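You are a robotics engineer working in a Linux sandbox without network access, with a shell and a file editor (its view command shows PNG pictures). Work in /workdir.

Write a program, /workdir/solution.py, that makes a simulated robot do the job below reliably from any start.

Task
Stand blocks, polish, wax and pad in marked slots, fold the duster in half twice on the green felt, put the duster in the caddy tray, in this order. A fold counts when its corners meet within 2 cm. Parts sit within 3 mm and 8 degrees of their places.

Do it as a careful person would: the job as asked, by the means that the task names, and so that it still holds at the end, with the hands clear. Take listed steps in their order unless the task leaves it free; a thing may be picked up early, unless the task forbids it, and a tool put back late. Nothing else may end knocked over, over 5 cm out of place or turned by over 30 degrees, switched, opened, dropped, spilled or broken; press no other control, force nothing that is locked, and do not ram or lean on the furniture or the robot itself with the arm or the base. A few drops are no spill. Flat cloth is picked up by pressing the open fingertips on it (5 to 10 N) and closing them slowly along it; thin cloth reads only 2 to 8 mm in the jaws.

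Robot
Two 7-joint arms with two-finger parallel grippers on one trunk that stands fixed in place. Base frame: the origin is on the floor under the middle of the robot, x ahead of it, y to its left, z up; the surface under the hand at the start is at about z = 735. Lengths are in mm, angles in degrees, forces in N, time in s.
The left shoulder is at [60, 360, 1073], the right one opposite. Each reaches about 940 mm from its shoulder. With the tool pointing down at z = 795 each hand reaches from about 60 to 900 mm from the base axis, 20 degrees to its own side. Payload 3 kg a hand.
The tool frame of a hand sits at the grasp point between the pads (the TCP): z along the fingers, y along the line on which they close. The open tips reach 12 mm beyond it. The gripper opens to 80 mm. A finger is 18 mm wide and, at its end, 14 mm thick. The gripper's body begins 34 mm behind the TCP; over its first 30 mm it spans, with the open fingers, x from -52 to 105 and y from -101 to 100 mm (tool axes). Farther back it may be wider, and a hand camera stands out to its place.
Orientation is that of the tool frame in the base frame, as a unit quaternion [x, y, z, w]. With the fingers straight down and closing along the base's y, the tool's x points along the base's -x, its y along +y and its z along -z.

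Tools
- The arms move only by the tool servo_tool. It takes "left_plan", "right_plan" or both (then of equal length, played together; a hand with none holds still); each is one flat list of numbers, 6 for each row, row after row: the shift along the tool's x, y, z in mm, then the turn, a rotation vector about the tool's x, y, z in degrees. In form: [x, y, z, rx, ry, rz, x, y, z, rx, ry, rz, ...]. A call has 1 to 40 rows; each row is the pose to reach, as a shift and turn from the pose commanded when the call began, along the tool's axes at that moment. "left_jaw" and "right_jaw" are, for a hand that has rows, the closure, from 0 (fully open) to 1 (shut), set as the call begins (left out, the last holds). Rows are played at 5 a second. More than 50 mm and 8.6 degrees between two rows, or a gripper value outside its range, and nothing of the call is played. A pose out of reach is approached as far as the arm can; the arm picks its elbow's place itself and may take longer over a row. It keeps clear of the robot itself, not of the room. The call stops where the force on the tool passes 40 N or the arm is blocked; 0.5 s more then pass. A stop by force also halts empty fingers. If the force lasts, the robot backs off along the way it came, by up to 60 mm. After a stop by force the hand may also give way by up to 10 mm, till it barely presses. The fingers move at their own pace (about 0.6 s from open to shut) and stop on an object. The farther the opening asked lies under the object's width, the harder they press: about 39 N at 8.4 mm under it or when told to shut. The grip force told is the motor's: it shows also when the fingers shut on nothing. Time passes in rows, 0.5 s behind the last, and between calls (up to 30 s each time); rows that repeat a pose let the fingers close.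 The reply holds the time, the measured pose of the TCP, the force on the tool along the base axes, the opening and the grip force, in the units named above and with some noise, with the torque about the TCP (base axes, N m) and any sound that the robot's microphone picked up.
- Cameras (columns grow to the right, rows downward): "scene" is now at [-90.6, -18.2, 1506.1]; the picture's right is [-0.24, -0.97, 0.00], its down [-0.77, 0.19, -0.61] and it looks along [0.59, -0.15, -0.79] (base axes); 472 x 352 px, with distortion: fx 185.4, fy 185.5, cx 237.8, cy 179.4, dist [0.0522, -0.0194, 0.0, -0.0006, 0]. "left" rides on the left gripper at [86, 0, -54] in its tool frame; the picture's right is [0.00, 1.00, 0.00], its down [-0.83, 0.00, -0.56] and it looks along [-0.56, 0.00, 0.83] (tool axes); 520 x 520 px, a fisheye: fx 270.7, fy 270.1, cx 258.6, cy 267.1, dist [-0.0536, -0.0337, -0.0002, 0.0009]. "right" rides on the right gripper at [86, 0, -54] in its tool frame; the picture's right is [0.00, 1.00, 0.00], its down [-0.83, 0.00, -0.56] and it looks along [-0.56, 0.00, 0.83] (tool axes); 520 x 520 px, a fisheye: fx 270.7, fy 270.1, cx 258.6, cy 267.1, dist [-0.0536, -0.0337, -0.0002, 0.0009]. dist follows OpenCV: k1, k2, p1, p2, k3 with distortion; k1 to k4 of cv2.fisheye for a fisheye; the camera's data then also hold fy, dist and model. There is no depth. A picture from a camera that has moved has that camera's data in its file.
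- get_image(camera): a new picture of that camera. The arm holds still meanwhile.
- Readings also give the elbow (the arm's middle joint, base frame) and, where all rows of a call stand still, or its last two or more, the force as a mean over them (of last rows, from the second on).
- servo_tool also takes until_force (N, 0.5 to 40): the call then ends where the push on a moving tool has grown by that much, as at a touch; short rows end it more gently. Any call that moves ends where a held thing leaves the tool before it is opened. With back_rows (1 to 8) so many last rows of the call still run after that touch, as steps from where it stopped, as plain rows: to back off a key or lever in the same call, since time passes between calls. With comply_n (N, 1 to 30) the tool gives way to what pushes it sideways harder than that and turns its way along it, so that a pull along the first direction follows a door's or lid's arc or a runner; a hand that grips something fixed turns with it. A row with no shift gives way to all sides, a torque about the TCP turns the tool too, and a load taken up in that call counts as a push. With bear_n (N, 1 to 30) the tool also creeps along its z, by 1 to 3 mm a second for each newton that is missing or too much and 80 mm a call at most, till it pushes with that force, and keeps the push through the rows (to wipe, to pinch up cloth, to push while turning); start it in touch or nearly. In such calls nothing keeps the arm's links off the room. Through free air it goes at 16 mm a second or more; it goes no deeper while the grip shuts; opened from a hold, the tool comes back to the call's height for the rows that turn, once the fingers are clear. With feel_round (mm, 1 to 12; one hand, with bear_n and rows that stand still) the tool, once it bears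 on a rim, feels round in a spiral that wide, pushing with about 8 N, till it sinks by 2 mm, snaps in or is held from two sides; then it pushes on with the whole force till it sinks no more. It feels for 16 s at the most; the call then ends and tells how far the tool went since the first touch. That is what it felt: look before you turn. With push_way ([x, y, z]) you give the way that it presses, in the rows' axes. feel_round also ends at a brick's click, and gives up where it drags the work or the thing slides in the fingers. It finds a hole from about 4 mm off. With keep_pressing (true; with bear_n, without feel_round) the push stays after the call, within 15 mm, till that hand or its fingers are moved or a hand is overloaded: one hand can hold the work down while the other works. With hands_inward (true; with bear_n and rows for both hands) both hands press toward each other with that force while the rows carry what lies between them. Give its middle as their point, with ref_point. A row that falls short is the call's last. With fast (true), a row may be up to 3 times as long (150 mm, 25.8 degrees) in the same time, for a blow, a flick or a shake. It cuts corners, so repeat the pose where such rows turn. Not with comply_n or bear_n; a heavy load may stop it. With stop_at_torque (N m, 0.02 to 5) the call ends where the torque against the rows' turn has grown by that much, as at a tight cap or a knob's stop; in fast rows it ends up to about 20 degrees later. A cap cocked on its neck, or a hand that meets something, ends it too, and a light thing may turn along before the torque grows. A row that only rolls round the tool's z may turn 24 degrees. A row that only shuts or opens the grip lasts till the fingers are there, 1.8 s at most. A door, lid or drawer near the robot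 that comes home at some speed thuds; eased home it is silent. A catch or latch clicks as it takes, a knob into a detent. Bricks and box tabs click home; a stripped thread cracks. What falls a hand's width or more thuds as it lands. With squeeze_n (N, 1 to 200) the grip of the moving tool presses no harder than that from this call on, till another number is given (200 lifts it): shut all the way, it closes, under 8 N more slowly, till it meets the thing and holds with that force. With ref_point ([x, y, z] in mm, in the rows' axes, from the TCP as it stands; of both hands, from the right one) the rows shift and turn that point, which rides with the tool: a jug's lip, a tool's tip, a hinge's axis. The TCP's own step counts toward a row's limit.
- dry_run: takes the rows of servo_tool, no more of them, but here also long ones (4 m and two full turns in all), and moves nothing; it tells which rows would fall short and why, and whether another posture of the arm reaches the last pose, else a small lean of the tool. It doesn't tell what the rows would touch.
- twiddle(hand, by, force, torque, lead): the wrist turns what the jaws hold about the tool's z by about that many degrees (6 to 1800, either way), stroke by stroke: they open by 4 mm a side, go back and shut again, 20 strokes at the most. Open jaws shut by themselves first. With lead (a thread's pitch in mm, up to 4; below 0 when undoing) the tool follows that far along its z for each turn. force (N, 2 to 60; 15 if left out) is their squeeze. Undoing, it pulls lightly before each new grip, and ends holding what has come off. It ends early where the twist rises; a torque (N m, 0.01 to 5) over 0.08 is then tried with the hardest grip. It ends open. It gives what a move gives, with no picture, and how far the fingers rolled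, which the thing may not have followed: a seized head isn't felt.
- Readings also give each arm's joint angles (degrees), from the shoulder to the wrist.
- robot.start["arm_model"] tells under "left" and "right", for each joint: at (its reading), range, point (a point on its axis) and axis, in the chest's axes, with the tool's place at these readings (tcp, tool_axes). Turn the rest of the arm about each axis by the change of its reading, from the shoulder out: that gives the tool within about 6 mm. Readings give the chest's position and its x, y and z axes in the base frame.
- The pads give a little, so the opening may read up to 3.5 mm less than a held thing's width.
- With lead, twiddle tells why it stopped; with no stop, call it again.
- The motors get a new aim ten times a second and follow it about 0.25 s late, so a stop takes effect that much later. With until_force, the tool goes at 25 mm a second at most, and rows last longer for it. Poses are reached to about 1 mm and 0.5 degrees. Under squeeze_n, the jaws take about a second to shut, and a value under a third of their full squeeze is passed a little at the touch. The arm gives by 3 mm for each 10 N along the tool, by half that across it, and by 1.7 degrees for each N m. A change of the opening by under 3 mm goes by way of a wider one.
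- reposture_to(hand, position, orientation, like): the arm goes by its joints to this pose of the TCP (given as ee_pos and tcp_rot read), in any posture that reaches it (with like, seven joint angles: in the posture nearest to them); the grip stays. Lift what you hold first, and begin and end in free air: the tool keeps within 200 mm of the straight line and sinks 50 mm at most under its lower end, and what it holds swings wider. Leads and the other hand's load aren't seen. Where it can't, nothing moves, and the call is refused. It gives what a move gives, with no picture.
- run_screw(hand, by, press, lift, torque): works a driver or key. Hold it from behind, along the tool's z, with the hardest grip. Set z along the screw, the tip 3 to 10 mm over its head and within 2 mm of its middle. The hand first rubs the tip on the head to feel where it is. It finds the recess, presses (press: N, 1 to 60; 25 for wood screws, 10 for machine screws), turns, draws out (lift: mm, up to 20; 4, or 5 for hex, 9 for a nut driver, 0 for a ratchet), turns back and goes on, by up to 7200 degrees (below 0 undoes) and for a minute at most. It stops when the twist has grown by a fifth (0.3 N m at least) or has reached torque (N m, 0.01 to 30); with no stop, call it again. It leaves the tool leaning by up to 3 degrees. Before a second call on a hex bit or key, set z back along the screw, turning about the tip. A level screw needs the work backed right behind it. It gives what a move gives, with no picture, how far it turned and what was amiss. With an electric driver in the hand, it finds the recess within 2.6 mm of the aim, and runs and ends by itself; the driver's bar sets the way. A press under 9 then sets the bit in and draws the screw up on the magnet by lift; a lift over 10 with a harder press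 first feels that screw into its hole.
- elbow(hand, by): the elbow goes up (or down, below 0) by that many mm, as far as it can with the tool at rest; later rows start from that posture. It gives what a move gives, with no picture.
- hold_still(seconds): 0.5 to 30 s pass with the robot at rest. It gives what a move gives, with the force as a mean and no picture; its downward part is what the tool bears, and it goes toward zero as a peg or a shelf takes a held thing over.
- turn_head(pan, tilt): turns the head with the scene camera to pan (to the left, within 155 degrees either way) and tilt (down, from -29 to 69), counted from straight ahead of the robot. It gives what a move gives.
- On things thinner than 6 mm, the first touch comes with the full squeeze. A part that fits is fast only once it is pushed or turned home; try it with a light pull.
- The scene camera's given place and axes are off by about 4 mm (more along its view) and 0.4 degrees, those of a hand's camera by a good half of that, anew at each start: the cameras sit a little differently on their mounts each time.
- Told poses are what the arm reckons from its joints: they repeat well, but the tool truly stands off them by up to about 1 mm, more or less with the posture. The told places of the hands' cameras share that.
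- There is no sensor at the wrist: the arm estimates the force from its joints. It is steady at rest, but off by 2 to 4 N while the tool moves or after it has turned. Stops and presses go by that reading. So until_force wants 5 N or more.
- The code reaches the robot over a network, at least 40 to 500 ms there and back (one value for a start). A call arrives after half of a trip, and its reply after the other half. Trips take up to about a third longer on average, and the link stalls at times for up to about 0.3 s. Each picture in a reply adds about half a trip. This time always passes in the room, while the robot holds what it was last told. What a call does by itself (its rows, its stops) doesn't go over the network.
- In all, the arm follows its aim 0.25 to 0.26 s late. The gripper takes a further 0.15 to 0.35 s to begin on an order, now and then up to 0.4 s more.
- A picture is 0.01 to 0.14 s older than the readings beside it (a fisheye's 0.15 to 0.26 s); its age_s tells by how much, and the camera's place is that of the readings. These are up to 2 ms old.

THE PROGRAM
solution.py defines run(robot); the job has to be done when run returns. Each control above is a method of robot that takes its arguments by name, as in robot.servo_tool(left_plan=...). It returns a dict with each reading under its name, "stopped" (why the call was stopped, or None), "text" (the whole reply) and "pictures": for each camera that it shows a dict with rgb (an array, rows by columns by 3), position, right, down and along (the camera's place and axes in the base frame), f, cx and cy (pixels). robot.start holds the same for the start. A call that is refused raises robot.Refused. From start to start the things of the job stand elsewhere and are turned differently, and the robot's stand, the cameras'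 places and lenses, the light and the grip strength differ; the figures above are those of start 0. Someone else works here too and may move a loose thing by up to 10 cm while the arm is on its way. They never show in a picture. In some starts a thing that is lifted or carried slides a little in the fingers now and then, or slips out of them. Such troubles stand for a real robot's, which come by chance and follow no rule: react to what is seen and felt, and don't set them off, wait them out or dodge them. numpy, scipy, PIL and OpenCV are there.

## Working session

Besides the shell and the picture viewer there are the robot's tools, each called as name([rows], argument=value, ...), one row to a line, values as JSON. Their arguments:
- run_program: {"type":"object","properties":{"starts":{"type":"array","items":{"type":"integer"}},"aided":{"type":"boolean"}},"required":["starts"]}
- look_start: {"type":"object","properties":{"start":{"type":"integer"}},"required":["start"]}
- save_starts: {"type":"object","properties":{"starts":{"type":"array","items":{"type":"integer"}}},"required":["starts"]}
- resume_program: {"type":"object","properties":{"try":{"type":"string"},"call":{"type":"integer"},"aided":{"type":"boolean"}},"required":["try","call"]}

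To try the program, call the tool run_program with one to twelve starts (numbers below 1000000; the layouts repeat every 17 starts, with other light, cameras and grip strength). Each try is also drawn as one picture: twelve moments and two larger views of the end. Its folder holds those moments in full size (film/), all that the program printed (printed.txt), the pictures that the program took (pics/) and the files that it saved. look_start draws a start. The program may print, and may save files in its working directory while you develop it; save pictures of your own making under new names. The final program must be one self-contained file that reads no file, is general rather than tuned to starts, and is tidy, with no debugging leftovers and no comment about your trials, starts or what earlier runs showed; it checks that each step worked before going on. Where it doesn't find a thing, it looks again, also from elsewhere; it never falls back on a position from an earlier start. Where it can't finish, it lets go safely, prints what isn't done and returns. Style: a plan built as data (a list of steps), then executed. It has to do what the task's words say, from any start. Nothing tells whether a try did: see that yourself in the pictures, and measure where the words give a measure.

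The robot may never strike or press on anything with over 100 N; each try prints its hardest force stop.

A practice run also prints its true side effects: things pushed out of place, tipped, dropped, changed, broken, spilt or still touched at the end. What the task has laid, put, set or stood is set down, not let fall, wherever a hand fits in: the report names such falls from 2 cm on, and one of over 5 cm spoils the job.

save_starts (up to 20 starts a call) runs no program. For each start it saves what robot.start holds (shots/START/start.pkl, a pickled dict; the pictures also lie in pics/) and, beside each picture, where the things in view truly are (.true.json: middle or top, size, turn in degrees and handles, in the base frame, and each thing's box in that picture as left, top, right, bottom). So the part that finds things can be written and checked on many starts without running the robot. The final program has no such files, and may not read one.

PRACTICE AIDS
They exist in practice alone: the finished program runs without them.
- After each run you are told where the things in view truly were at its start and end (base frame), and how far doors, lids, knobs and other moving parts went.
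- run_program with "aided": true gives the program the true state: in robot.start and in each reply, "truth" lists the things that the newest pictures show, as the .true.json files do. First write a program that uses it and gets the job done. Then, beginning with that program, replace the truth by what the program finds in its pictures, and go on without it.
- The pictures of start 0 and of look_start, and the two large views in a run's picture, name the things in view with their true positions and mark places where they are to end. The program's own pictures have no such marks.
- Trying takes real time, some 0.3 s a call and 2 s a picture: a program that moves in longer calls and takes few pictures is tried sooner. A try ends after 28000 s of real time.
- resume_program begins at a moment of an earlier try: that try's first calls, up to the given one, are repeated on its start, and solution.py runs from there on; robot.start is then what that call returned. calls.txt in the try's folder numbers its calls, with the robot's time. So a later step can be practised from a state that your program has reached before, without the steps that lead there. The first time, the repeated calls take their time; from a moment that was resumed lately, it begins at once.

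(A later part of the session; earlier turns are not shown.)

```bash
cd /workdir/dev/src; cat 10_base.py 20_view.py 25_parts.py
```

```text
"""Tidies a finishing bench: stands the parts in the caddy, folds the duster and lays it in the tray.

Lengths are in mm, angles in degrees and forces in N; places are in the robot's base frame.
"""
import itertools
from collections.abc import Callable
from dataclasses import dataclass
from functools import cache, cached_property, partial

import cv2
import numpy as np
from scipy import ndimage
from scipy.optimize import linear_sum_assignment
from scipy.spatial.transform import Rotation

TABLE_Z = 735.0
FELT_Z = TABLE_Z + 2.0
FELT_SIDE = 370.0
UP = np.array([0.0, 0.0, 1.0])


class StepFailed(Exception):
    """A step of the plan could not be done."""


# ---------------------------------------------------------------- geometry

def turn(vector):
    return Rotation.from_rotvec(np.array(vector, float), degrees=True).as_matrix()


def turn_vector(matrix):
    return Rotation.from_matrix(matrix).as_rotvec(degrees=True)


def spin(angle):
    return turn(angle * UP)


def norm(v):
    return np.linalg.norm(v, axis=-1)


def unit(v):
    v = np.asarray(v, float)
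    return v / (norm(v)[..., None] + 1e-9)


def heading(v):
    return float(np.degrees(np.arctan2(v[1], v[0])))


def way(angle):
    return np.stack([np.cos(np.radians(angle)), np.sin(np.radians(angle))], -1)


def across(v):
    return np.stack([-v[..., 1], v[..., 0]], -1)


def wrap(angle, period=360.0):
    return (angle + period / 2) % period - period / 2


def at(xy, z):
    xy = np.asarray(xy, float)[..., :2]
    return np.concatenate([xy, np.broadcast_to(z, xy.shape[:-1])[..., None]], -1)


def grid(xs, ys):
    return np.stack(np.meshgrid(xs, ys, indexing="ij"), -1).astype(float)


def ramp(value, zero, one):
    return np.clip((value - zero) / (one - zero), 0.0, 1.0)


def box_distance(points, low, high):
    return norm(np.maximum(0.0, np.maximum(np.subtract(low, points), np.subtract(points, high))))


@dataclass
class Pose:
    """A place and the axes (columns) of a frame."""
    place: np.ndarray
    axes: np.ndarray

    def __call__(self, points):
        return np.asarray(points, float) @ self.axes.T + self.place

    def __matmul__(self, other):
        return Pose(self(other.place), self.axes @ other.axes)

    @property
    def inverse(self):
        return Pose(-self.axes.T @ self.place, self.axes.T)

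    @property
    def tilt(self):
        return float(np.degrees(np.arccos(np.clip(self.axes[2, 2], -1.0, 1.0))))

    def shifted(self, by):
        return Pose(self.place + by, self.axes)

    def at_height(self, z):
        return Pose(at(self.place, z), self.axes)

    def nudged(self, change, frame=np.eye(3)):
        """Shifted by change[:3] and turned on the spot by change[3:], both along the axes of frame."""
        return Pose(self.place + frame @ change[:3], turn(frame @ change[3:]) @ self.axes)

    def towards(self, other, share):
        twist = turn_vector(self.axes.T @ other.axes)
        return Pose(self.place + (other.place - self.place) * share, self.axes @ turn(twist * share))
# ---------------------------------------------------------------- pictures

# name: hue, hue tolerance, lowest and highest saturation
COLOURS = {
    "purple": (268, 20, 0.34, 1.0), "red": (2, 10, 0.58, 1.0), "orange": (28, 7, 0.67, 1.0),
    "green": (126, 18, 0.47, 1.0), "blue": (216, 14, 0.44, 1.0), "pink": (346, 20, 0.25, 0.52),
    "yellow": (47, 10, 0.52, 1.0), "wood": (33, 9, 0.33, 0.68), "felt": (138, 28, 0.20, 0.62),
}
FINGER = [(x, y, z) for z, half, ys in ((14, 11, (-1, 16)), (-6, 12, (-1, 20)), (-22, 14, (2, 28)), (-36, 14, (2, 28)))
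          for x in (-half, half) for y in ys]


class View:
    """One picture, with the means to look up points of the room in it."""

    def __init__(self, picture, tool=None, opening=0.0, mount_error=np.zeros(6)):
        self.rgb = np.asarray(picture["rgb"])
        self.lens = np.asarray(picture["dist"], float)
        self.fisheye = picture["model"] == "fisheye"
        self.focal = np.array([picture["f"], picture["fy"]])
        self.middle = np.array([picture["cx"], picture["cy"]])
        self.told = Pose(np.array(picture["position"], float),
                         np.array([picture["right"], picture["down"], picture["along"]], float).T)
        self.tool, self.opening = tool, opening
        self.eye = self.remounted(mount_error)
        self.colours = {}

    def remounted(self, mount_error):
        return self.told.nudged(mount_error, self.told.axes)

    def project(self, points, eye=None):
        local = (eye or self.eye).inverse(points)
        k = self.lens
        if self.fisheye:
            off = norm(local[..., :2]) + 1e-9
            angle = np.minimum(np.arctan2(off, local[..., 2]), 1.3)
            flat = local[..., :2] * (angle * np.polyval([*k[3::-1], 1.0], angle ** 2) / off)[..., None]
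        else:
            flat = local[..., :2] / np.maximum(local[..., 2:], 1.0)
            flat = flat * np.polyval([k[4], k[1], k[0], 1.0], np.minimum(norm(flat) ** 2, 3.0))[..., None]
        return flat * self.focal + self.middle

    def silhouette(self, points):
        mask = np.zeros(self.rgb.shape[:2], np.uint8)
        cv2.fillConvexPoly(mask, cv2.convexHull(self.project(points).round().astype(np.int32)), 1)
        return mask

    @cached_property
    def field(self):
        """1 in the picture, 0 on the lens's rim and on the body of the camera's own hand."""
        rows, columns = self.rgb.shape[:2]
        mask = np.ones((rows, columns), np.uint8)
        if self.fisheye:
            mask[norm(grid(np.arange(rows), np.arange(columns)) - self.middle[::-1]) > 0.955 * self.focal[0]] = 0
        if self.tool:
            brow = self.project(self.tool([(22, y, -29) for y in range(-200, 201, 10)]))
            cv2.fillPoly(mask, [np.vstack([brow, (2 * columns, rows), (-columns, rows)]).astype(np.int32)], 0)
        return cv2.erode(mask, np.ones((5, 5), np.uint8), borderValue=0).astype(np.float32)

    @cached_property
    def clear(self):
        """Like field, but also 0 on the fingers."""
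        mask = self.field.copy()
        for side in (-1, 1) if self.tool else ():
            finger = self.silhouette(self.tool(np.add(FINGER, (0, self.opening / 2, 0)) * (1, side, 1)))
            mask[cv2.dilate(finger, np.ones((5, 5), np.uint8)) > 0] = 0
        return mask

    def clear_of(self, things):
        """Like clear, but also 0 on the things, each given by points of its surface."""
        mask = self.clear.copy()
        for points in things:
            mask[cv2.dilate(self.silhouette(points), np.ones((7, 7), np.uint8)) > 0] = 0
        return mask

    @cached_property
    def hsv(self):
        """Hue, saturation and brightness, with the colour cast of the greyish things taken out."""
        smooth = cv2.GaussianBlur(self.rgb.astype(np.float32) / 255, (0, 0), 0.9)
        _, saturation, value = cv2.split(cv2.cvtColor(smooth, cv2.COLOR_RGB2HSV))
        grey = smooth[(saturation < 0.22) & (value > 0.15) & (value < 0.92)].sum(0, dtype=float) + 1.0
        return cv2.split(cv2.cvtColor(smooth * (grey.mean() / grey).astype(np.float32), cv2.COLOR_RGB2HSV))

    def colour(self, name):
        """How well each pixel suits the named colour, from 0 to 1."""
        if name not in self.colours:
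            hue, saturation, value = self.hsv
            if name in COLOURS:
                middle, spread, low, high = COLOURS[name]
                suits = (ramp(abs(wrap(hue - middle)), spread + 3, spread - 2) * ramp(value, 0.04, 0.08)
                         * ramp(saturation, low - 0.05, low + 0.04) * ramp(saturation, high + 0.06, high - 0.03))
            elif name.startswith("printed "):
                middle, spread = COLOURS[name.split()[1]][:2]
                tinted = ramp(abs(wrap(hue - middle)), spread + 6, spread) * ramp(saturation, 0.08, 0.2)
                suits = np.maximum(tinted, 0.6 * self.colour("white"))
            else:
                shade = value / (cv2.dilate(value, np.ones((31, 31), np.uint8)) + 1e-3)
                if name == "black":
                    suits = ramp(shade, 0.62, 0.45) * ramp(saturation, 0.45, 0.3)
                else:
                    suits = ramp(shade, 0.25, 0.4) * ramp(saturation, 0.32, 0.2)
            self.colours[name] = suits.astype(np.float32)
        return self.colours[name]

    @cached_property
    def tones(self):
        """Brightness and two colour differences, on a scale on which steps count alike in light and shade."""
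        logs = np.log(cv2.GaussianBlur(self.rgb.astype(np.float32), (0, 0), 0.7) + 25.0)
        return logs @ np.array([[0.3, 0.5, 0.2], [1.0, -1.0, 0.0], [-0.45, -0.45, 0.9]], np.float32).T

    @cached_property
    def edges(self):
        """Edge strength (up to 1) times the cosine and the sine of twice the edge normal's angle."""
        du, dv = (cv2.Sobel(self.tones, cv2.CV_32F, *order, scale=1 / 8) for order in ((1, 0), (0, 1)))
        doubled = cv2.GaussianBlur(np.dstack([(du * du - dv * dv).sum(2), (2 * du * dv).sum(2)]), (0, 0), 0.8)
        return (doubled / (norm(doubled)[..., None] + 0.03 ** 2)).astype(np.float32)


def sample(image, pixels):
    """The image's values at the pixels; 0 outside it."""
    flat = np.asarray(pixels, np.float32).reshape(-1, 2)
    padded = np.vstack([flat, np.zeros((256 - len(flat) % 256, 2), np.float32)]).reshape(-1, 256, 2)
    values = cv2.remap(image, padded, None, cv2.INTER_LINEAR).reshape(-1, *image.shape[2:])
    return values[:len(flat)].reshape(pixels.shape[:-1] + image.shape[2:])


def edge_offsets(view, pixels, normals, reach, brighter=None):
    """How far along its normal the likeliest edge lies from each pixel, and how distinct that edge is.

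    Where brighter is set, only an edge counts at which the picture gets brighter along the normal.
    """
    steps = np.arange(-reach - 1.5, reach + 1.6, 0.5)
    line = pixels[:, None] + steps[:, None] * normals[:, None]
    tones = np.mean([sample(view.tones, line + side * across(normals)[:, None]) for side in (-1.2, 0.0, 1.2)], 0)
    change = tones[:, 4:] - tones[:, :-4]
    strength, steps = norm(change), steps[2:-2]
    if brighter is not None:
        strength = np.where(brighter[:, None], np.maximum(change[..., 0], 0.0), strength)
    peaks = (strength[:, 1:-1] >= strength[:, :-2]) & (strength[:, 1:-1] > strength[:, 2:])
    merit = peaks * strength[:, 1:-1] / (strength[:, 1:-1] + 0.12) * np.exp(-0.7 * (steps[1:-1] / reach) ** 2)
    best, rows = merit.argmax(1) + 1, np.arange(len(pixels))
    before, peak, after = (strength[rows, best + i] for i in (-1, 0, 1))
    offsets = steps[best] + np.clip(0.25 * (after - before) / (2 * peak - before - after + 1e-9), -0.25, 0.25)
    return offsets, ramp(peak, 0.025, 0.09) * peaks[rows, best - 1]


def edge_pixels(view, pose, points, tangents):
    pixels = view.project(pose(points))
    return pixels, across(unit(view.project(pose(points + 0.1 * tangents)) - pixels))


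def fit_edges(sightings, sigma, reaches):
    """Finds the change (0 give or take sigma) that lays a model's edges on those of its pictures.

    sightings(change) lists for each picture: the view, a function from a change to the edges' pixels,
    their normals, and which of them get brighter along the normal.
    Gives the change and the share of the model's edges that the pictures bear out.
    """
    sigma = np.array(sigma, float)
    change, support = np.zeros(len(sigma)), 0.0
    free = np.flatnonzero(sigma)
    prior = np.diag(sigma[free] ** -2.0)
    for reach in reaches:
        rows = []
        for view, pixels_at, normals, brighter in sightings(change):
            if len(normals):
                pixels = pixels_at(change)
                slopes = [((pixels_at(change + 0.01 * np.eye(len(sigma))[i]) - pixels) * normals).sum(1) / 0.01
                          for i in free]
                rows.append(np.column_stack([*edge_offsets(view, pixels, normals, reach, brighter), *slopes]))
        if sum(map(len, rows)) < 12:
            return change, 0.0
        rows = np.vstack(rows)
        offsets, distinct, slopes = rows[:, 0], rows[:, 1], rows[:, 2:]
        step = np.zeros(len(free))
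        for scale in np.geomspace(reach, max(reach / 5, 0.5), 6):
            weights = distinct / (1 + ((offsets - slopes @ step) / scale) ** 2) ** 2
            step = np.linalg.solve(slopes.T * weights @ slopes + prior,
                                   slopes.T @ (weights * offsets) - prior @ change[free])
        change[free] += step
        support = float(np.mean(distinct * (abs(offsets - slopes @ step) < 1.2)))
    return change, support


def match_plan(views, z, evidence, pattern, yaws, cell=4.0):
    """Finds a level pattern at height z in front of the robot. Gives its pose and how well it matches.

    evidence(view) is an image and pattern(points) a function of the plane, both from -1 to 1.
    """
    points = at(grid(np.arange(-100, 1250, cell), np.arange(-1100, 1100, cell)), z)
    total, weight = 0.0, 0.3
    for view in views:
        pixels = view.project(points)
        seen = sample(view.clear, pixels)
        total, weight = total + seen * sample(evidence(view), pixels), weight + seen
    plan = (total / weight).astype(np.float32)
    half = int(290 / cell)
    window = grid(*[np.arange(-half, half + 1) * cell] * 2)
    matches = []
    for yaw in yaws:
        template = pattern(window @ spin(yaw)[:2, :2]).astype(np.float32)
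        _, score, _, (column, row) = cv2.minMaxLoc(cv2.matchTemplate(plan, template, cv2.TM_CCORR))
        matches.append((Pose(points[row + half, column + half], spin(yaw)), score / abs(template).sum()))
    return max(matches, key=lambda match: match[1])


def rectangle_edges(middle, size, gap=5.0):
    """Points and tangents, anticlockwise, round a level rectangle."""
    corners = np.add(middle, np.array([(1, -1), (1, 1), (-1, 1), (-1, -1)]) * size / 2)
    sides = [line_edge(at(a, 0.0), at(b, 0.0), gap) for a, b in zip(corners, np.roll(corners, -1, 0))]
    return np.vstack(sides)


def line_edge(start, end, gap=3.0):
    """Rows of a point and its tangent along a straight edge, short of its ends."""
    length, tangent = norm(end - start), unit(end - start)
    points = start + np.linspace(2.0, length - 2.0, max(2, int(length / gap)))[:, None] * tangent
    return np.hstack([points, np.broadcast_to(tangent, points.shape)])


def circle_edge(middle, radius, z=0.0, count=36):
    out = way(np.arange(count) * 360 / count)
    return np.hstack([at(middle + radius * out, z), at(across(out), 0.0)])


def find_felt(views):
    """The pose of the felt's middle, or None."""
    def pattern(points):
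        off = abs(points).max(-1) - FELT_SIDE / 2
        return 1.0 * (off < 0) - 1.0 * ((off >= 0) & (off < 20))

    pose, score = match_plan(views, FELT_Z, lambda view: 2 * view.colour("felt") - 1, pattern, range(-45, 45, 3))
    return pose if score > 0.3 else None
# ---------------------------------------------------------------- the parts and how they look

class Part:
    """A rigid part. Its frame lies in the middle of its foot, with z up along it."""
    name: str
    colour: str
    width: float        # between the jaws
    height: float
    grip_height: float
    skin: np.ndarray    # points of the surface
    normals: np.ndarray
    paints: np.ndarray  # the colours that each of them may show, joined by "|"
    rests: list         # the ways it can rest, upright first: its pose over the spot, and the yaws that differ
    squeeze = 200.0

    def outline(self, eye):
        """Rows of a point and its tangent on the edges that show from the eye (in the part's frame)."""
        raise NotImplementedError

    def hint(self, view, spots):
        """How much the picture suggests that the part is on each of the spots."""
        return np.mean([sample(view.colour(self.colour), view.project(spots + z * UP)) for z in (8, 18, 32)], 0)

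    def paint_match(self, view, pose, clear, shifts=np.zeros((1, 3))):
        """For each shift of the pose: the visible area of the part that has its colour, and all the visible area."""
        facing = (unit(pose.inverse(view.eye.place) - self.skin) * self.normals).sum(1)
        right, visible = np.zeros(len(shifts)), np.zeros(len(shifts))
        for paint in np.unique(self.paints):
            chosen = (self.paints == paint) & (facing > 0.15)
            if chosen.any():
                pixels = view.project(pose(self.skin[chosen]) + shifts[:, None])
                seen = sample(clear, pixels) * facing[chosen]
                right += (seen * np.max([sample(view.colour(name), pixels) for name in paint.split("|")], 0)).sum(1)
                visible += seen.sum(1)
        return np.array([right, visible])

    def likeness(self, views, clears, pose, shifts=np.zeros((1, 3))):
        """For each shift of the pose, how much the pictures look like the part there, from 0 to 1."""
        paint, edge = np.zeros((2, len(shifts))), np.zeros((2, len(shifts)))
        for view, clear in zip(views, clears):
            paint += self.paint_match(view, pose, clear, shifts)
            edges = self.outline(pose.inverse(view.eye.place))[::2]
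            _, normals = edge_pixels(view, pose, edges[:, :3], edges[:, 3:])
            doubled = np.column_stack([normals[:, 0] ** 2 - normals[:, 1] ** 2, 2 * normals.prod(1)])
            pixels = view.project(pose(edges[:, :3]) + shifts[:, None])
            seen = sample(clear, pixels)
            edge += [(seen * (sample(view.edges, pixels) * doubled).sum(-1)).sum(1), seen.sum(1)]
        return paint[0] / (paint[1] + 3) * np.maximum(edge[0], 0) / (edge[1] + 4)

    def fit(self, views, clears, pose, sigma, frame=np.eye(3), reaches=(6, 4, 2.5), pivot=0.0):
        """The exact pose near a given one, and the share of the part's edges that were found.

        sigma tells how far it may shift along and turn about the axes of frame, round its point at height pivot.
        """
        def moved(change):
            lever = Pose(pivot * UP, np.eye(3))
            return (pose @ lever).nudged(change, frame) @ lever.inverse

        def sighting(view, clear, change):
            edges = self.outline(moved(change).inverse(view.eye.place))
            pixels, normals = edge_pixels(view, moved(change), edges[:, :3], edges[:, 3:])
            seen = sample(clear, pixels) > 0.99
            return view, lambda c: view.project(moved(c)(edges[seen, :3])), normals[seen], None

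        change, support = fit_edges(lambda c: [sighting(*pair, c) for pair in zip(views, clears)], sigma, reaches)
        return moved(change), support

    def settle(self, views, clears, spot, rests, span=12.0):
        """The likeliest resting pose within span of a spot on the table, and its likeness."""
        shifts = at(grid(*[np.linspace(-span, span, 9)] * 2).reshape(-1, 2), 0.0)
        guesses = []
        for rest, yaws in rests:
            for yaw in yaws:
                pose = Pose(spot, spin(yaw)) @ rest
                scores = self.likeness(views, clears, pose, shifts)
                guesses.append((scores.max(), pose.shifted(shifts[scores.argmax()])))
        guesses.sort(key=lambda guess: -guess[0])
        poses = [self.fit(views, clears, pose, (5, 5, 0, 0, 0, 10))[0] for _, pose in guesses[:3]]
        return max(((pose, self.agreement(views, clears, pose)) for pose in poses), key=lambda found: found[1])

    def lean(self, views, clears, pose):
        """The likeliest pose near a given one if the part may lean on something, and its likeness."""
        shifts = np.array(list(itertools.product(range(-12, 13, 4), range(-12, 13, 4), (-8, 0, 8))), float)
        middle, guesses = Pose(self.height / 2 * UP, np.eye(3)), []
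        for tilt, towards, yaw in itertools.product((12, 24, 36), range(0, 360, 45), (-20, 0, 20)):
            tilted = (pose @ middle).nudged(np.r_[0, 0, 0, tilt * way(towards), yaw]) @ middle.inverse
            scores = self.likeness(views, clears, tilted, shifts)
            guesses.append((scores.max(), tilted.shifted(shifts[scores.argmax()])))
        guesses.sort(key=lambda guess: -guess[0])
        poses = [self.fit(views, clears, guess, (4, 4, 4, 8, 8, 8), pivot=self.height / 2)[0] for _, guess in guesses[:4]]
        return max(((pose, self.agreement(views, clears, pose)) for pose in poses), key=lambda found: found[1])

    def agreement(self, views, clears, pose):
        """Like likeness, but each camera may be a little off."""
        shifts = at(grid(*[np.linspace(-3, 3, 5)] * 2).reshape(-1, 2), 0.0)
        scores = [self.likeness([view], [clear], pose, shifts).max() for view, clear in zip(views, clears)]
        shown = [sample(clear, view.project(pose(self.skin))).mean() ** 2 for view, clear in zip(views, clears)]
        return float(np.dot(scores, shown) / max(sum(shown), 0.5))

    def search(self, views, clears, spots, rests):
        """The likeliest resting pose on a grid of spots, and its likeness."""
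        seen = [sample(clear, view.project(spots + 30 * UP)) for view, clear in zip(views, clears)]
        hints = sum(self.hint(view, spots) * shown for view, shown in zip(views, seen)) / (sum(seen) + 0.5)
        hints = ndimage.gaussian_filter(hints, 1.5)
        found = []
        while len(found) < (4 if len(rests[-1][1]) > 1 else 12) and not any(score > 0.55 for _, score in found):
            spot = spots[np.unravel_index(hints.argmax(), hints.shape)]
            hints[norm(spots - spot) < 20] = 0
            found.append(self.settle(views, clears, spot, rests))
        return max(found, key=lambda match: match[1])


class Block(Part):
    """A sanding block, with its grit printed in white on top."""
    SIZE = np.array([50.0, 20.0, 60.0])
    BEVEL = 0.4
    width, height, grip_height = 20.0, 60.0, 48.0

    def __init__(self, colour):
        self.name, self.colour = f"{colour} block", colour
        skin, normals, paints = [], [], []
        for axis, side in itertools.product(range(3), (-1, 1)):
            spans = [[side * size / 2] if i == axis else np.linspace(3 - size / 2, size / 2 - 3, int(size / 6))
                     for i, size in enumerate(self.SIZE)]
            face = list(itertools.product(*spans))
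            skin += face
            normals += [side * np.eye(3)[axis]] * len(face)
            paints += [f"printed {colour}" if (axis, side) == (2, 1) else colour] * len(face)
        self.skin, self.normals, self.paints = np.array(skin) + 30 * UP, np.array(normals), np.array(paints)
        self.rests = [(Pose(high / 2 * UP, turn(tip)) @ Pose(-30 * UP, np.eye(3)), range(0, 180, 12))
                      for high, tip in ((60, (0, 0, 0)), (20, (90, 0, 0)), (50, (0, 90, 0)))]

    def outline(self, eye):
        half, eye = self.SIZE / 2 - self.BEVEL, eye - 30 * UP
        edges = []
        for (i, j), si, sj in itertools.product(((0, 1), (0, 2), (1, 2)), (-1, 1), (-1, 1)):
            if si * eye[i] > half[i] or sj * eye[j] > half[j]:
                middle, along = (si * np.eye(3)[i] + sj * np.eye(3)[j]) * half + 30 * UP, np.eye(3)[3 - i - j] * half
                edges.append(line_edge(middle - along, middle + along, norm(along) / 7))
        return np.vstack(edges)

    def shows_print(self, view, pose):
        """Whether the end that is the top in this pose bears the print."""
        face = at(grid(np.arange(-19, 19.1, 0.5), np.arange(-5, 5.1, 0.5)), self.height)
        saturation = sample(view.hsv[1], view.project(pose(face)))
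        return np.percentile(saturation, 10) < 0.75 * np.median(sample(view.hsv[1], view.project(pose(self.skin))))


class Round(Part):
    """A round part, given from its foot up by (radius, height, colour of the surface up to there)."""

    def __init__(self, name, grip_height, bevel, profile):
        self.name, self.grip_height, self.bevel, self.colour = name, grip_height, bevel, profile[0][2]
        self.width, self.height = 2.0 * profile[0][0], float(profile[-1][1])
        knots = np.array([(profile[0][0], 0.0)] + [knot[:2] for knot in profile], float)
        self.bands = [(a, b, -across(unit(b - a))) for a, b in zip(knots, knots[1:])]
        skin, normals, paints = [], [], []
        for (a, b, normal), (_, _, paint) in zip(self.bands, profile):
            rings = max(1, round(norm(b - a) / 6))
            for radius, z in a + (np.arange(rings)[:, None] + 0.5) / rings * (b - a):
                out = way(np.linspace(0, 360, max(3, int(radius)), endpoint=False))
                skin.append(at(radius * out, z))
                normals.append(at(normal[0] * out, normal[1]))
                paints += [paint] * len(out)
        self.skin, self.normals, self.paints = np.vstack(skin), np.vstack(normals), np.array(paints)
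        lying = Pose(self.width / 2 * UP, turn((0, 90, 0))) @ Pose(-knots[1, 1] / 2 * UP, np.eye(3))
        self.rests = [(Pose(np.zeros(3), np.eye(3)), [0]), (lying, range(0, 360, 12))]

    def outline(self, eye):
        def faces_eye(points, normal):
            return ((eye - points) * at(normal[0] * unit(points[:, :2]), normal[1])).sum(1) > 0

        edges, below = [], np.array([0.0, -1.0])
        for a, b, normal in self.bands:
            if a[0] > 5:
                bevel = self.bevel if a[1] == 0 else 0.0
                ring = circle_edge(0.0, a[0] - bevel, a[1] + bevel, int(2 * a[0]))
                edges.append(ring[faces_eye(ring[:, :3], normal) | faces_eye(ring[:, :3], below)])
            if a[0] == b[0] and 5 < a[0] < norm(eye[:2]) and b[1] - a[1] > 5:
                for side in (-1, 1):
                    limb = a[0] * way(heading(eye) + side * np.degrees(np.arccos(a[0] / norm(eye[:2]))))
                    edges.append(line_edge(at(limb, a[1]), at(limb, b[1])))
            below = normal
        edges = np.vstack(edges)
        sight = edges[:, None, :3] + np.arange(4.0, 40.0, 3.0)[:, None] * unit(eye - edges[:, :3])[:, None]
        hidden = np.zeros(len(edges), bool)
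        for a, b, _ in self.bands:
            hidden |= ((sight[..., 2] > a[1]) & (sight[..., 2] < b[1]) & (norm(sight[..., :2]) < b[0] - 1.0)).any(1)
        return edges[~hidden]


class Bottle(Round):
    """A white bottle, best told from the grey table by its black cap. Squeezed hard, it clings to the pads."""
    squeeze = 15.0

    def hint(self, view, spots):
        cap = sample(view.colour("black"), view.project(spots + (self.height - 6) * UP))
        bright = view.colour("white") * ramp(view.hsv[2] / (cv2.blur(view.hsv[2], (41, 41)) + 1e-3), 0.8, 1.3)
        shoulder = [sample(bright, view.project(spots + at(15 * way(angle), 72.0))) for angle in range(0, 360, 60)]
        return cap * np.mean(shoulder, 0)


class Tin(Round):
    """A yellow tin, told from the duster by its metal lid."""

    def hint(self, view, spots):
        def yellow(points):
            return sample(view.colour("yellow"), view.project(points))

        towards = at(unit((view.eye.place - spots)[..., :2]), 0.0)
        lid = np.max([yellow(spots + at(14 * way(angle), self.height)) for angle in range(0, 360, 60)], 0)
        beside = np.mean([yellow(spots + at(side * across(towards), 25.0)) for side in (-32, 32)]
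                         + [yellow(spots + 36 * towards)], 0)
        return (1 - lid) * (1 - beside) * np.mean([yellow(spots + 22 * towards + z * UP) for z in (8, 22, 36)], 0)


BLOCKS = [Block(colour) for colour in ("purple", "red", "orange", "green", "blue")]
POLISH = Bottle("polish", 64.0, 0.0, [(18, 70, "white"), (10, 78, "white"), (10, 94, "black"), (0, 94, "black")])
WAX = Tin("wax", 44.0, 0.6, [(22, 48.5, "yellow"), (22, 53.5, "white|black"), (0, 53.5, "white|black")])
PAD = Round("pad", 46.0, 0.45, [(20, 52, "pink"), (13, 53, "pink"), (13, 56, "black"), (2, 56, "black"),
                                (2, 76, "white|black")])
PARTS = BLOCKS + [POLISH, WAX, PAD]
```

```bash
cd /workdir/dev/src; cat 30_caddy.py 40_arms.py
```

```text
# ---------------------------------------------------------------- the caddy

class Caddy:
    """The caddy's shape. Its frame lies in the middle of its top, with x from the slots towards the tray."""
    SIZE = np.array([396.0, 240.0])
    TOP_Z = TABLE_Z + 34.0
    SLOT_DEPTH = 26.0
    SLOT_SIZE = np.array([51.1, 21.1])
    SLOTS = [np.array([-150.5, y]) for y in (94.0, 47.0, 0.0, -47.0, -94.0)]
    HOLES = [(np.array([-71.4, y]), radius) for y, radius in ((78.0, 18.5), (0.0, 22.5), (-78.0, 20.5))]
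    LABELS = ([(slot - (37.0, 0.0), np.array([15.0, 40.7])) for slot in SLOTS]
              + [(hole - (34.0, 0.0), np.array([15.7, 50.6])) for hole, _ in HOLES])
    TRAY = np.array([84.0, 0.0, -28.0])
    TRAY_SIZE = np.array([216.0, 228.0])
    RIMS = np.vstack([rectangle_edges(slot, size, 3.0) for slot, size in zip(SLOTS, itertools.repeat(SLOT_SIZE))]
                     + [circle_edge(*hole) for hole in HOLES])
    EDGES = np.vstack([RIMS] + [rectangle_edges(*label) + (0, 0, 0.6, 0, 0, 0) for label in LABELS])

    @classmethod
    def pattern(cls, points):
        off = (abs(points) - cls.SIZE / 2).max(-1)
        plan = 1.0 * (off < 0) - 1.0 * ((off >= 0) & (off < 20))
        for middle, size in cls.LABELS + [(slot, cls.SLOT_SIZE) for slot in cls.SLOTS]:
            plan[(abs(points - middle) < size / 2).all(-1)] = -1.0
        for middle, radius in cls.HOLES:
            plan[norm(points - middle) < radius] = -1.0
        return plan

    @classmethod
    def find(cls, views):
        """The caddy's rough pose, or None."""
        def lit_wood(view):
            value = view.hsv[2]
            lit = ramp(value / (cv2.blur(value, (41, 41)) + 1e-3), 0.6, 0.85)
            return (2 * view.colour("wood") * lit - 1).astype(np.float32)

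        pose, score = match_plan(views, cls.TOP_Z, lit_wood, cls.pattern, range(-180, 180, 3))
        return pose if score > 0.25 else None

    @classmethod
    def snap(cls, view, pose, clear):
        """The pose near a given one that best lays the slots on the picture's dark patches."""
        rims, out = cls.RIMS[::3, :3], at(-across(cls.RIMS[::3, 3:]), 0.0)
        shifts = at(grid(*[np.arange(-21, 22, 2.0)] * 2).reshape(-1, 2), 0.0)
        brightness = np.ascontiguousarray(view.tones[..., 0])
        guesses = []
        for yaw in np.arange(-7.5, 7.6, 1.5):
            turned = Pose(pose.place, spin(yaw) @ pose.axes)
            outer, inner = (view.project(turned(rims + side * out) + shifts[:, None]) for side in (2.5, -2.5))
            contrast = np.clip(sample(brightness, outer) - sample(brightness, inner), -0.5, 0.5)
            scores = (contrast * sample(clear, inner)).sum(1)
            guesses.append((scores.max(), turned.shifted(shifts[scores.argmax()])))
        return max(guesses, key=lambda guess: guess[0])[1]

    @classmethod
    def sighting(cls, view, pose, clear, pixels_of):
        pixels, normals = edge_pixels(view, pose, cls.EDGES[:, :3], cls.EDGES[:, 3:])
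        seen = sample(clear, pixels) > 0.99
        is_rim = np.arange(len(cls.EDGES)) < len(cls.RIMS)
        return view, lambda change: pixels_of(view, change, cls.EDGES[seen, :3]), normals[seen], is_rim[seen]

    @classmethod
    def track(cls, view, pose, hidden_by=()):
        """The caddy's exact pose near a given one, and the share of its edges that were found."""
        def refined(guess):
            def pixels_of(_, change, points):
                return view.project(guess.nudged(change)(points))

            change, support = fit_edges(lambda c: [cls.sighting(view, guess.nudged(c), clear, pixels_of)],
                                        (5, 5, 0.7, 0.15, 0.15, 2), (7, 4, 2.5))
            return guess.nudged(change), support

        clear = view.clear_of(hidden_by)
        level = Pose(at(pose.place, cls.TOP_Z), spin(heading(pose.axes[:, 0])))
        fits = [refined(level)]
        if fits[0][1] < 0.7:
            fits.append(refined(cls.snap(view, level, clear)))
        return max(fits, key=lambda fit: fit[1])

    @classmethod
    def calibrate(cls, views, pose):
        """From several views of one hand: the caddy's pose, how that camera sits off its mount, and the support."""
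        def pixels_of(view, change, points):
            return view.project(pose.nudged(change[:6])(points), view.remounted(change[6:]))

        def sightings(change):
            for view in views:
                view.eye = view.remounted(change[6:])
            return [cls.sighting(view, pose.nudged(change[:6]), view.clear, pixels_of) for view in views]

        pose = cls.snap(views[0], pose, views[0].clear)
        change, support = fit_edges(sightings, (8, 8, 0, 0, 0, 3, 1, 1, 3, 0.1, 0.1, 0.1), (12, 10, 6, 3, 2.5))
        return pose.nudged(change[:6]), change[6:], support

    @classmethod
    def read_labels(cls, views, pose, parts):
        """Pairs each part with the slot or hole whose label has the part's colour. Gives their middles by name."""
        middles = cls.SLOTS + [hole for hole, _ in cls.HOLES]
        spots = grid(np.linspace(-0.4, 0.4, 7), np.linspace(-0.45, 0.45, 19))
        suits = np.zeros((len(parts), len(middles)))
        for (i, part), (j, (middle, size)) in itertools.product(enumerate(parts), enumerate(cls.LABELS)):
            if isinstance(part, Block) == (j < len(cls.SLOTS)):
                points = pose(at(middle + spots * size, 0.0))
                suits[i, j] = 1 + np.mean([sample(view.colour(part.colour), view.project(points)) for view in views])
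        return {parts[i].name: middles[j] for i, j in zip(*linear_sum_assignment(-suits))}
# ---------------------------------------------------------------- the arms

HANDS = ("left", "right")
SIDE = {"left": 1.0, "right": -1.0}
OTHER = {"left": "right", "right": "left"}
SHOULDER = {hand: np.array([60.0, 360.0 * SIDE[hand], 1073.0]) for hand in HANDS}
CAMERA = np.array([86.0, 0.0, -54.0])
FINGERS_DOWN = np.diag([-1.0, 1.0, -1.0])
TIP = 12.5
FULLY_OPEN = 80.0
TRAVEL_Z = TABLE_Z + 135.0


def tool_pose(place, yaw=0.0, pitch=0.0):
    """Fingers down, the camera looking towards yaw; pitch leans the hand that way, which lifts the camera."""
    return Pose(np.array(place, float), spin(yaw) @ FINGERS_DOWN @ turn((0.0, pitch, 0.0)))


def camera_pose(eye, yaw=0.0, pitch=0.0):
    """The tool's pose that brings its camera to eye."""
    return tool_pose(eye, yaw, pitch) @ Pose(-CAMERA, np.eye(3))


def easy_yaw(hand, place):
    """The yaw in the middle of the wrist's range."""
    return heading(place - SHOULDER[hand]) - 45.0 * SIDE[hand]


def yaw_of(hand, pose):
    """The tool's yaw, counted the way round that the wrist can go."""
    easy = easy_yaw(hand, pose.place)
    return easy + wrap(heading(pose.axes[:, 1]) - 90.0 - easy)


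def stretch(hand, pose):
    """How far the wrist is from the shoulder."""
    flange = pose((0.0, 0.0, -207.0)) - SHOULDER[hand]
    return norm(flange - 88.0 * unit(flange - (flange @ pose.axes[:, 2]) * pose.axes[:, 2]))


def in_reach(hand, pose):
    return 210 < stretch(hand, pose) < 692 and abs(yaw_of(hand, pose) - easy_yaw(hand, pose.place)) < 152


def hand_boxes(opening):
    """The hand's shape in the tool's frame: the lowest and the highest corner of each of its boxes."""
    half = opening / 2
    return [((-9.5, -half - 14, -34), (9.5, half + 14, TIP)), ((-11, -half - 20, -34), (11, half + 20, -5)),
            ((-12, -half - 27, -34), (12, half + 27, -12)), ((-23, -102, -110), (23, 102, -34)),
            ((-50, -20, -110), (0, 20, -42)), ((0, -20, -90), (92, 20, -46)), ((0, -20, -90), (105, 20, -58)),
            ((-50, -95, -250), (50, 95, -105))]


@cache
def hand_points(opening):
    return np.vstack([list(itertools.product(*(np.linspace(a, b, int((b - a) / gap) + 2)
                                               for a, b, gap in zip(low, high, (16, 16, 80)))))
                      for low, high in hand_boxes(opening)])


def hand_clearance(pose, opening, points):
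    """The least distance between the points and a hand at the pose."""
    local = pose.inverse(points)
    return min(box_distance(local, *box).min(initial=100.0) for box in hand_boxes(opening))


def line(start, end, step=40.0, twist=8.0):
    """Poses from just after start to end, at most step and twist apart."""
    count = max(norm(end.place - start.place) / step, norm(turn_vector(start.axes.T @ end.axes)) / twist, 1)
    return [start.towards(end, share) for share in np.linspace(0, 1, int(np.ceil(count)) + 1)[1:]]


def swing(hand, start, end, step=40.0):
    """Like line, but turning the way round that the wrist can go."""
    first, last = yaw_of(hand, start), yaw_of(hand, end)
    unturned = Pose(end.place, spin(first - last) @ end.axes)
    lean = norm(turn_vector(start.axes.T @ unturned.axes))
    count = int(np.ceil(max(norm(end.place - start.place) / step, (abs(last - first) + lean) / 8.2, 1)))
    return [start.towards(unturned, share).nudged(np.r_[np.zeros(5), (last - first) * share])
            for share in np.linspace(0, 1, count + 1)[1:]]


class Arms:
    """Moves the hands by poses in the base frame and keeps the latest readings."""
    ROWS = 40

    def __init__(self, robot):
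        self.robot = robot
        self.readings = dict(robot.start)
        self.mount_error = {hand: np.zeros(6) for hand in HANDS}

    def pose(self, hand):
        return Pose(np.array(self.readings[f"{hand}_ee_pos"], float),
                    Rotation.from_quat(self.readings[f"{hand}_tcp_rot"]).as_matrix())

    def opening(self, hand):
        return float(self.readings[f"{hand}_width"])

    def view(self, camera, reply):
        picture = reply["pictures"][camera]
        if camera not in HANDS:
            return View(picture)
        return View(picture, self.pose(camera), self.opening(camera), self.mount_error[camera])

    def look(self, camera):
        return self.view(camera, self.robot.get_image(camera=camera))

    def servo(self, **order):
        """One call of the servo. Gives why it stopped early, or None."""
        reply = self.robot.servo_tool(**order)
        self.readings.update(reply)
        return reply["stopped"]

    def follow(self, paths, opening=None, **options):
        """Plays a list of poses for each given hand, all in the same time. Gives why it stopped early, or None."""
        paths = {hand: line(self.pose(hand), path[0], 48.0, 8.4) + path[1:] for hand, path in paths.items()}
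        count = max(map(len, paths.values()))
        paths = {hand: self.spread([self.pose(hand), *path], count) for hand, path in paths.items()}
        for first in range(0, count, self.ROWS):
            order = dict(options)
            for hand, path in paths.items():
                order[f"{hand}_plan"] = self.rows(*path[first:first + 1 + self.ROWS])
                if opening is not None:
                    order[f"{hand}_jaw"] = float(np.clip(1 - opening / FULLY_OPEN, 0.0, 1.0))
            stopped = self.servo(**order)
            if stopped:
                return stopped
        return None

    @staticmethod
    def rows(start, *path):
        return [float(n) for row in map(start.inverse.__matmul__, path) for n in (*row.place, *turn_vector(row.axes))]

    def can_reach(self, hand, goal):
        path = self.spread([self.pose(hand), *swing(hand, self.pose(hand), goal)], 12)
        return "every row is in reach" in self.robot.dry_run(**{f"{hand}_plan": self.rows(*path)})["text"]

    @staticmethod
    def spread(path, count):
        """The same path in count steps."""
        marks = np.linspace(0, len(path) - 1, count + 1)[:-1]
        return [path[int(mark)].towards(path[int(mark) + 1], mark % 1) for mark in marks] + path[-1:]

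    def move(self, goals, step=40.0, opening=None, **options):
        """Moves each given hand straight to its goal and lets it come to rest."""
        paths = {hand: swing(hand, self.pose(hand), goal, step) for hand, goal in goals.items()}
        count = max(map(len, paths.values()))
        return self.follow({hand: self.spread([self.pose(hand), *path], count)[1:] + path[-1:]
                            for hand, path in paths.items()}, opening, **options)

    def travel(self, goals, opening=None):
        """Takes empty hands to their goals, first rising clear of everything on the table."""
        low = {hand: self.pose(hand).at_height(TRAVEL_Z) for hand in goals if self.pose(hand).place[2] < TRAVEL_Z - 5}
        if low:
            self.move(low)
        for _ in range(2):
            self.move(goals, 45.0, opening)
            short = [hand for hand, goal in goals.items() if not self.is_at(hand, goal)]
            if not short:
                return True
            for hand in short:
                self.unwind(hand)
        return False

    def is_at(self, hand, goal):
        off = goal.inverse @ self.pose(hand)
        return norm(off.place) < 8.0 and norm(turn_vector(off.axes)) < 3.0

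    def touch(self, hand, goal, force=7.0, step=5.0):
        """Moves slowly towards the goal; tells whether the hand met something on the way."""
        return bool(self.follow({hand: line(self.pose(hand), goal, step)}, until_force=force))

    def grip(self, hands, opening, rows=1, **options):
        return self.follow({hand: [self.pose(hand)] * rows for hand in hands}, opening, **options)

    def let_go(self, hand):
        """Sets down whatever the jaws hold, opens them and lifts the hand clear."""
        if self.opening(hand) > 0.8 and self.readings[f"{hand}_grip_force"] > 2.0:
            self.touch(hand, self.pose(hand).at_height(TABLE_Z + TIP), 6.0)
            self.grip([hand], self.opening(hand) + 22.0)
        self.move({hand: self.pose(hand).at_height(max(self.pose(hand).place[2], TRAVEL_Z))}, 20.0)

    def trim(self, hand, goal):
        """Brings the hand to the goal as nearly as its joints allow."""
        for _ in range(5):
            self.move({hand: goal}, 10.0)
            off = self.pose(hand).place - goal.place
            if norm(off[:2]) < 0.3 and abs(off[2]) < 1.0:
                return

    def unwind(self, hand, goal=None):
        """Brings an empty arm back into its plain posture, elbow up, high over the table."""
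        if self.pose(hand).place[2] < TABLE_Z + 240:
            self.move({hand: self.pose(hand).at_height(TABLE_Z + 270)})
        goal = goal or tool_pose(at(SHOULDER[hand] + (400, 0, 0), TABLE_Z + 290))
        try:
            self.readings.update(self.robot.reposture_to(
                hand=hand, position=goal.place.tolist(), like=[0, -15, 0, 140, 0, 55, 0],
                orientation=Rotation.from_matrix(goal.axes).as_quat().tolist()))
        except self.robot.Refused as refusal:
            print(f"The {hand} arm keeps its posture: {refusal}")

    def ease(self, hand, goal=None):
        """Unwinds an empty arm if its upper arm has rolled far."""
        if abs(self.readings[f"{hand}_joint angles"][2]) > 48.0:
            self.unwind(hand, goal)

    def park(self, *hands):
        """Takes hands to their own sides, out of each other's way and clear of the work."""
        goals = {hand: tool_pose((420.0, 540.0 * SIDE[hand], TABLE_Z + 270)) for hand in hands}
        away = {hand: goal for hand, goal in goals.items() if not self.is_at(hand, goal)}
        if away:
            self.travel(away)

    def make_room_for(self, hand):
        if self.pose(OTHER[hand]).place[1] * SIDE[hand] > (-250.0 if hand == "left" else -500.0):
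            self.park(OTHER[hand])
        self.ease(hand)
```

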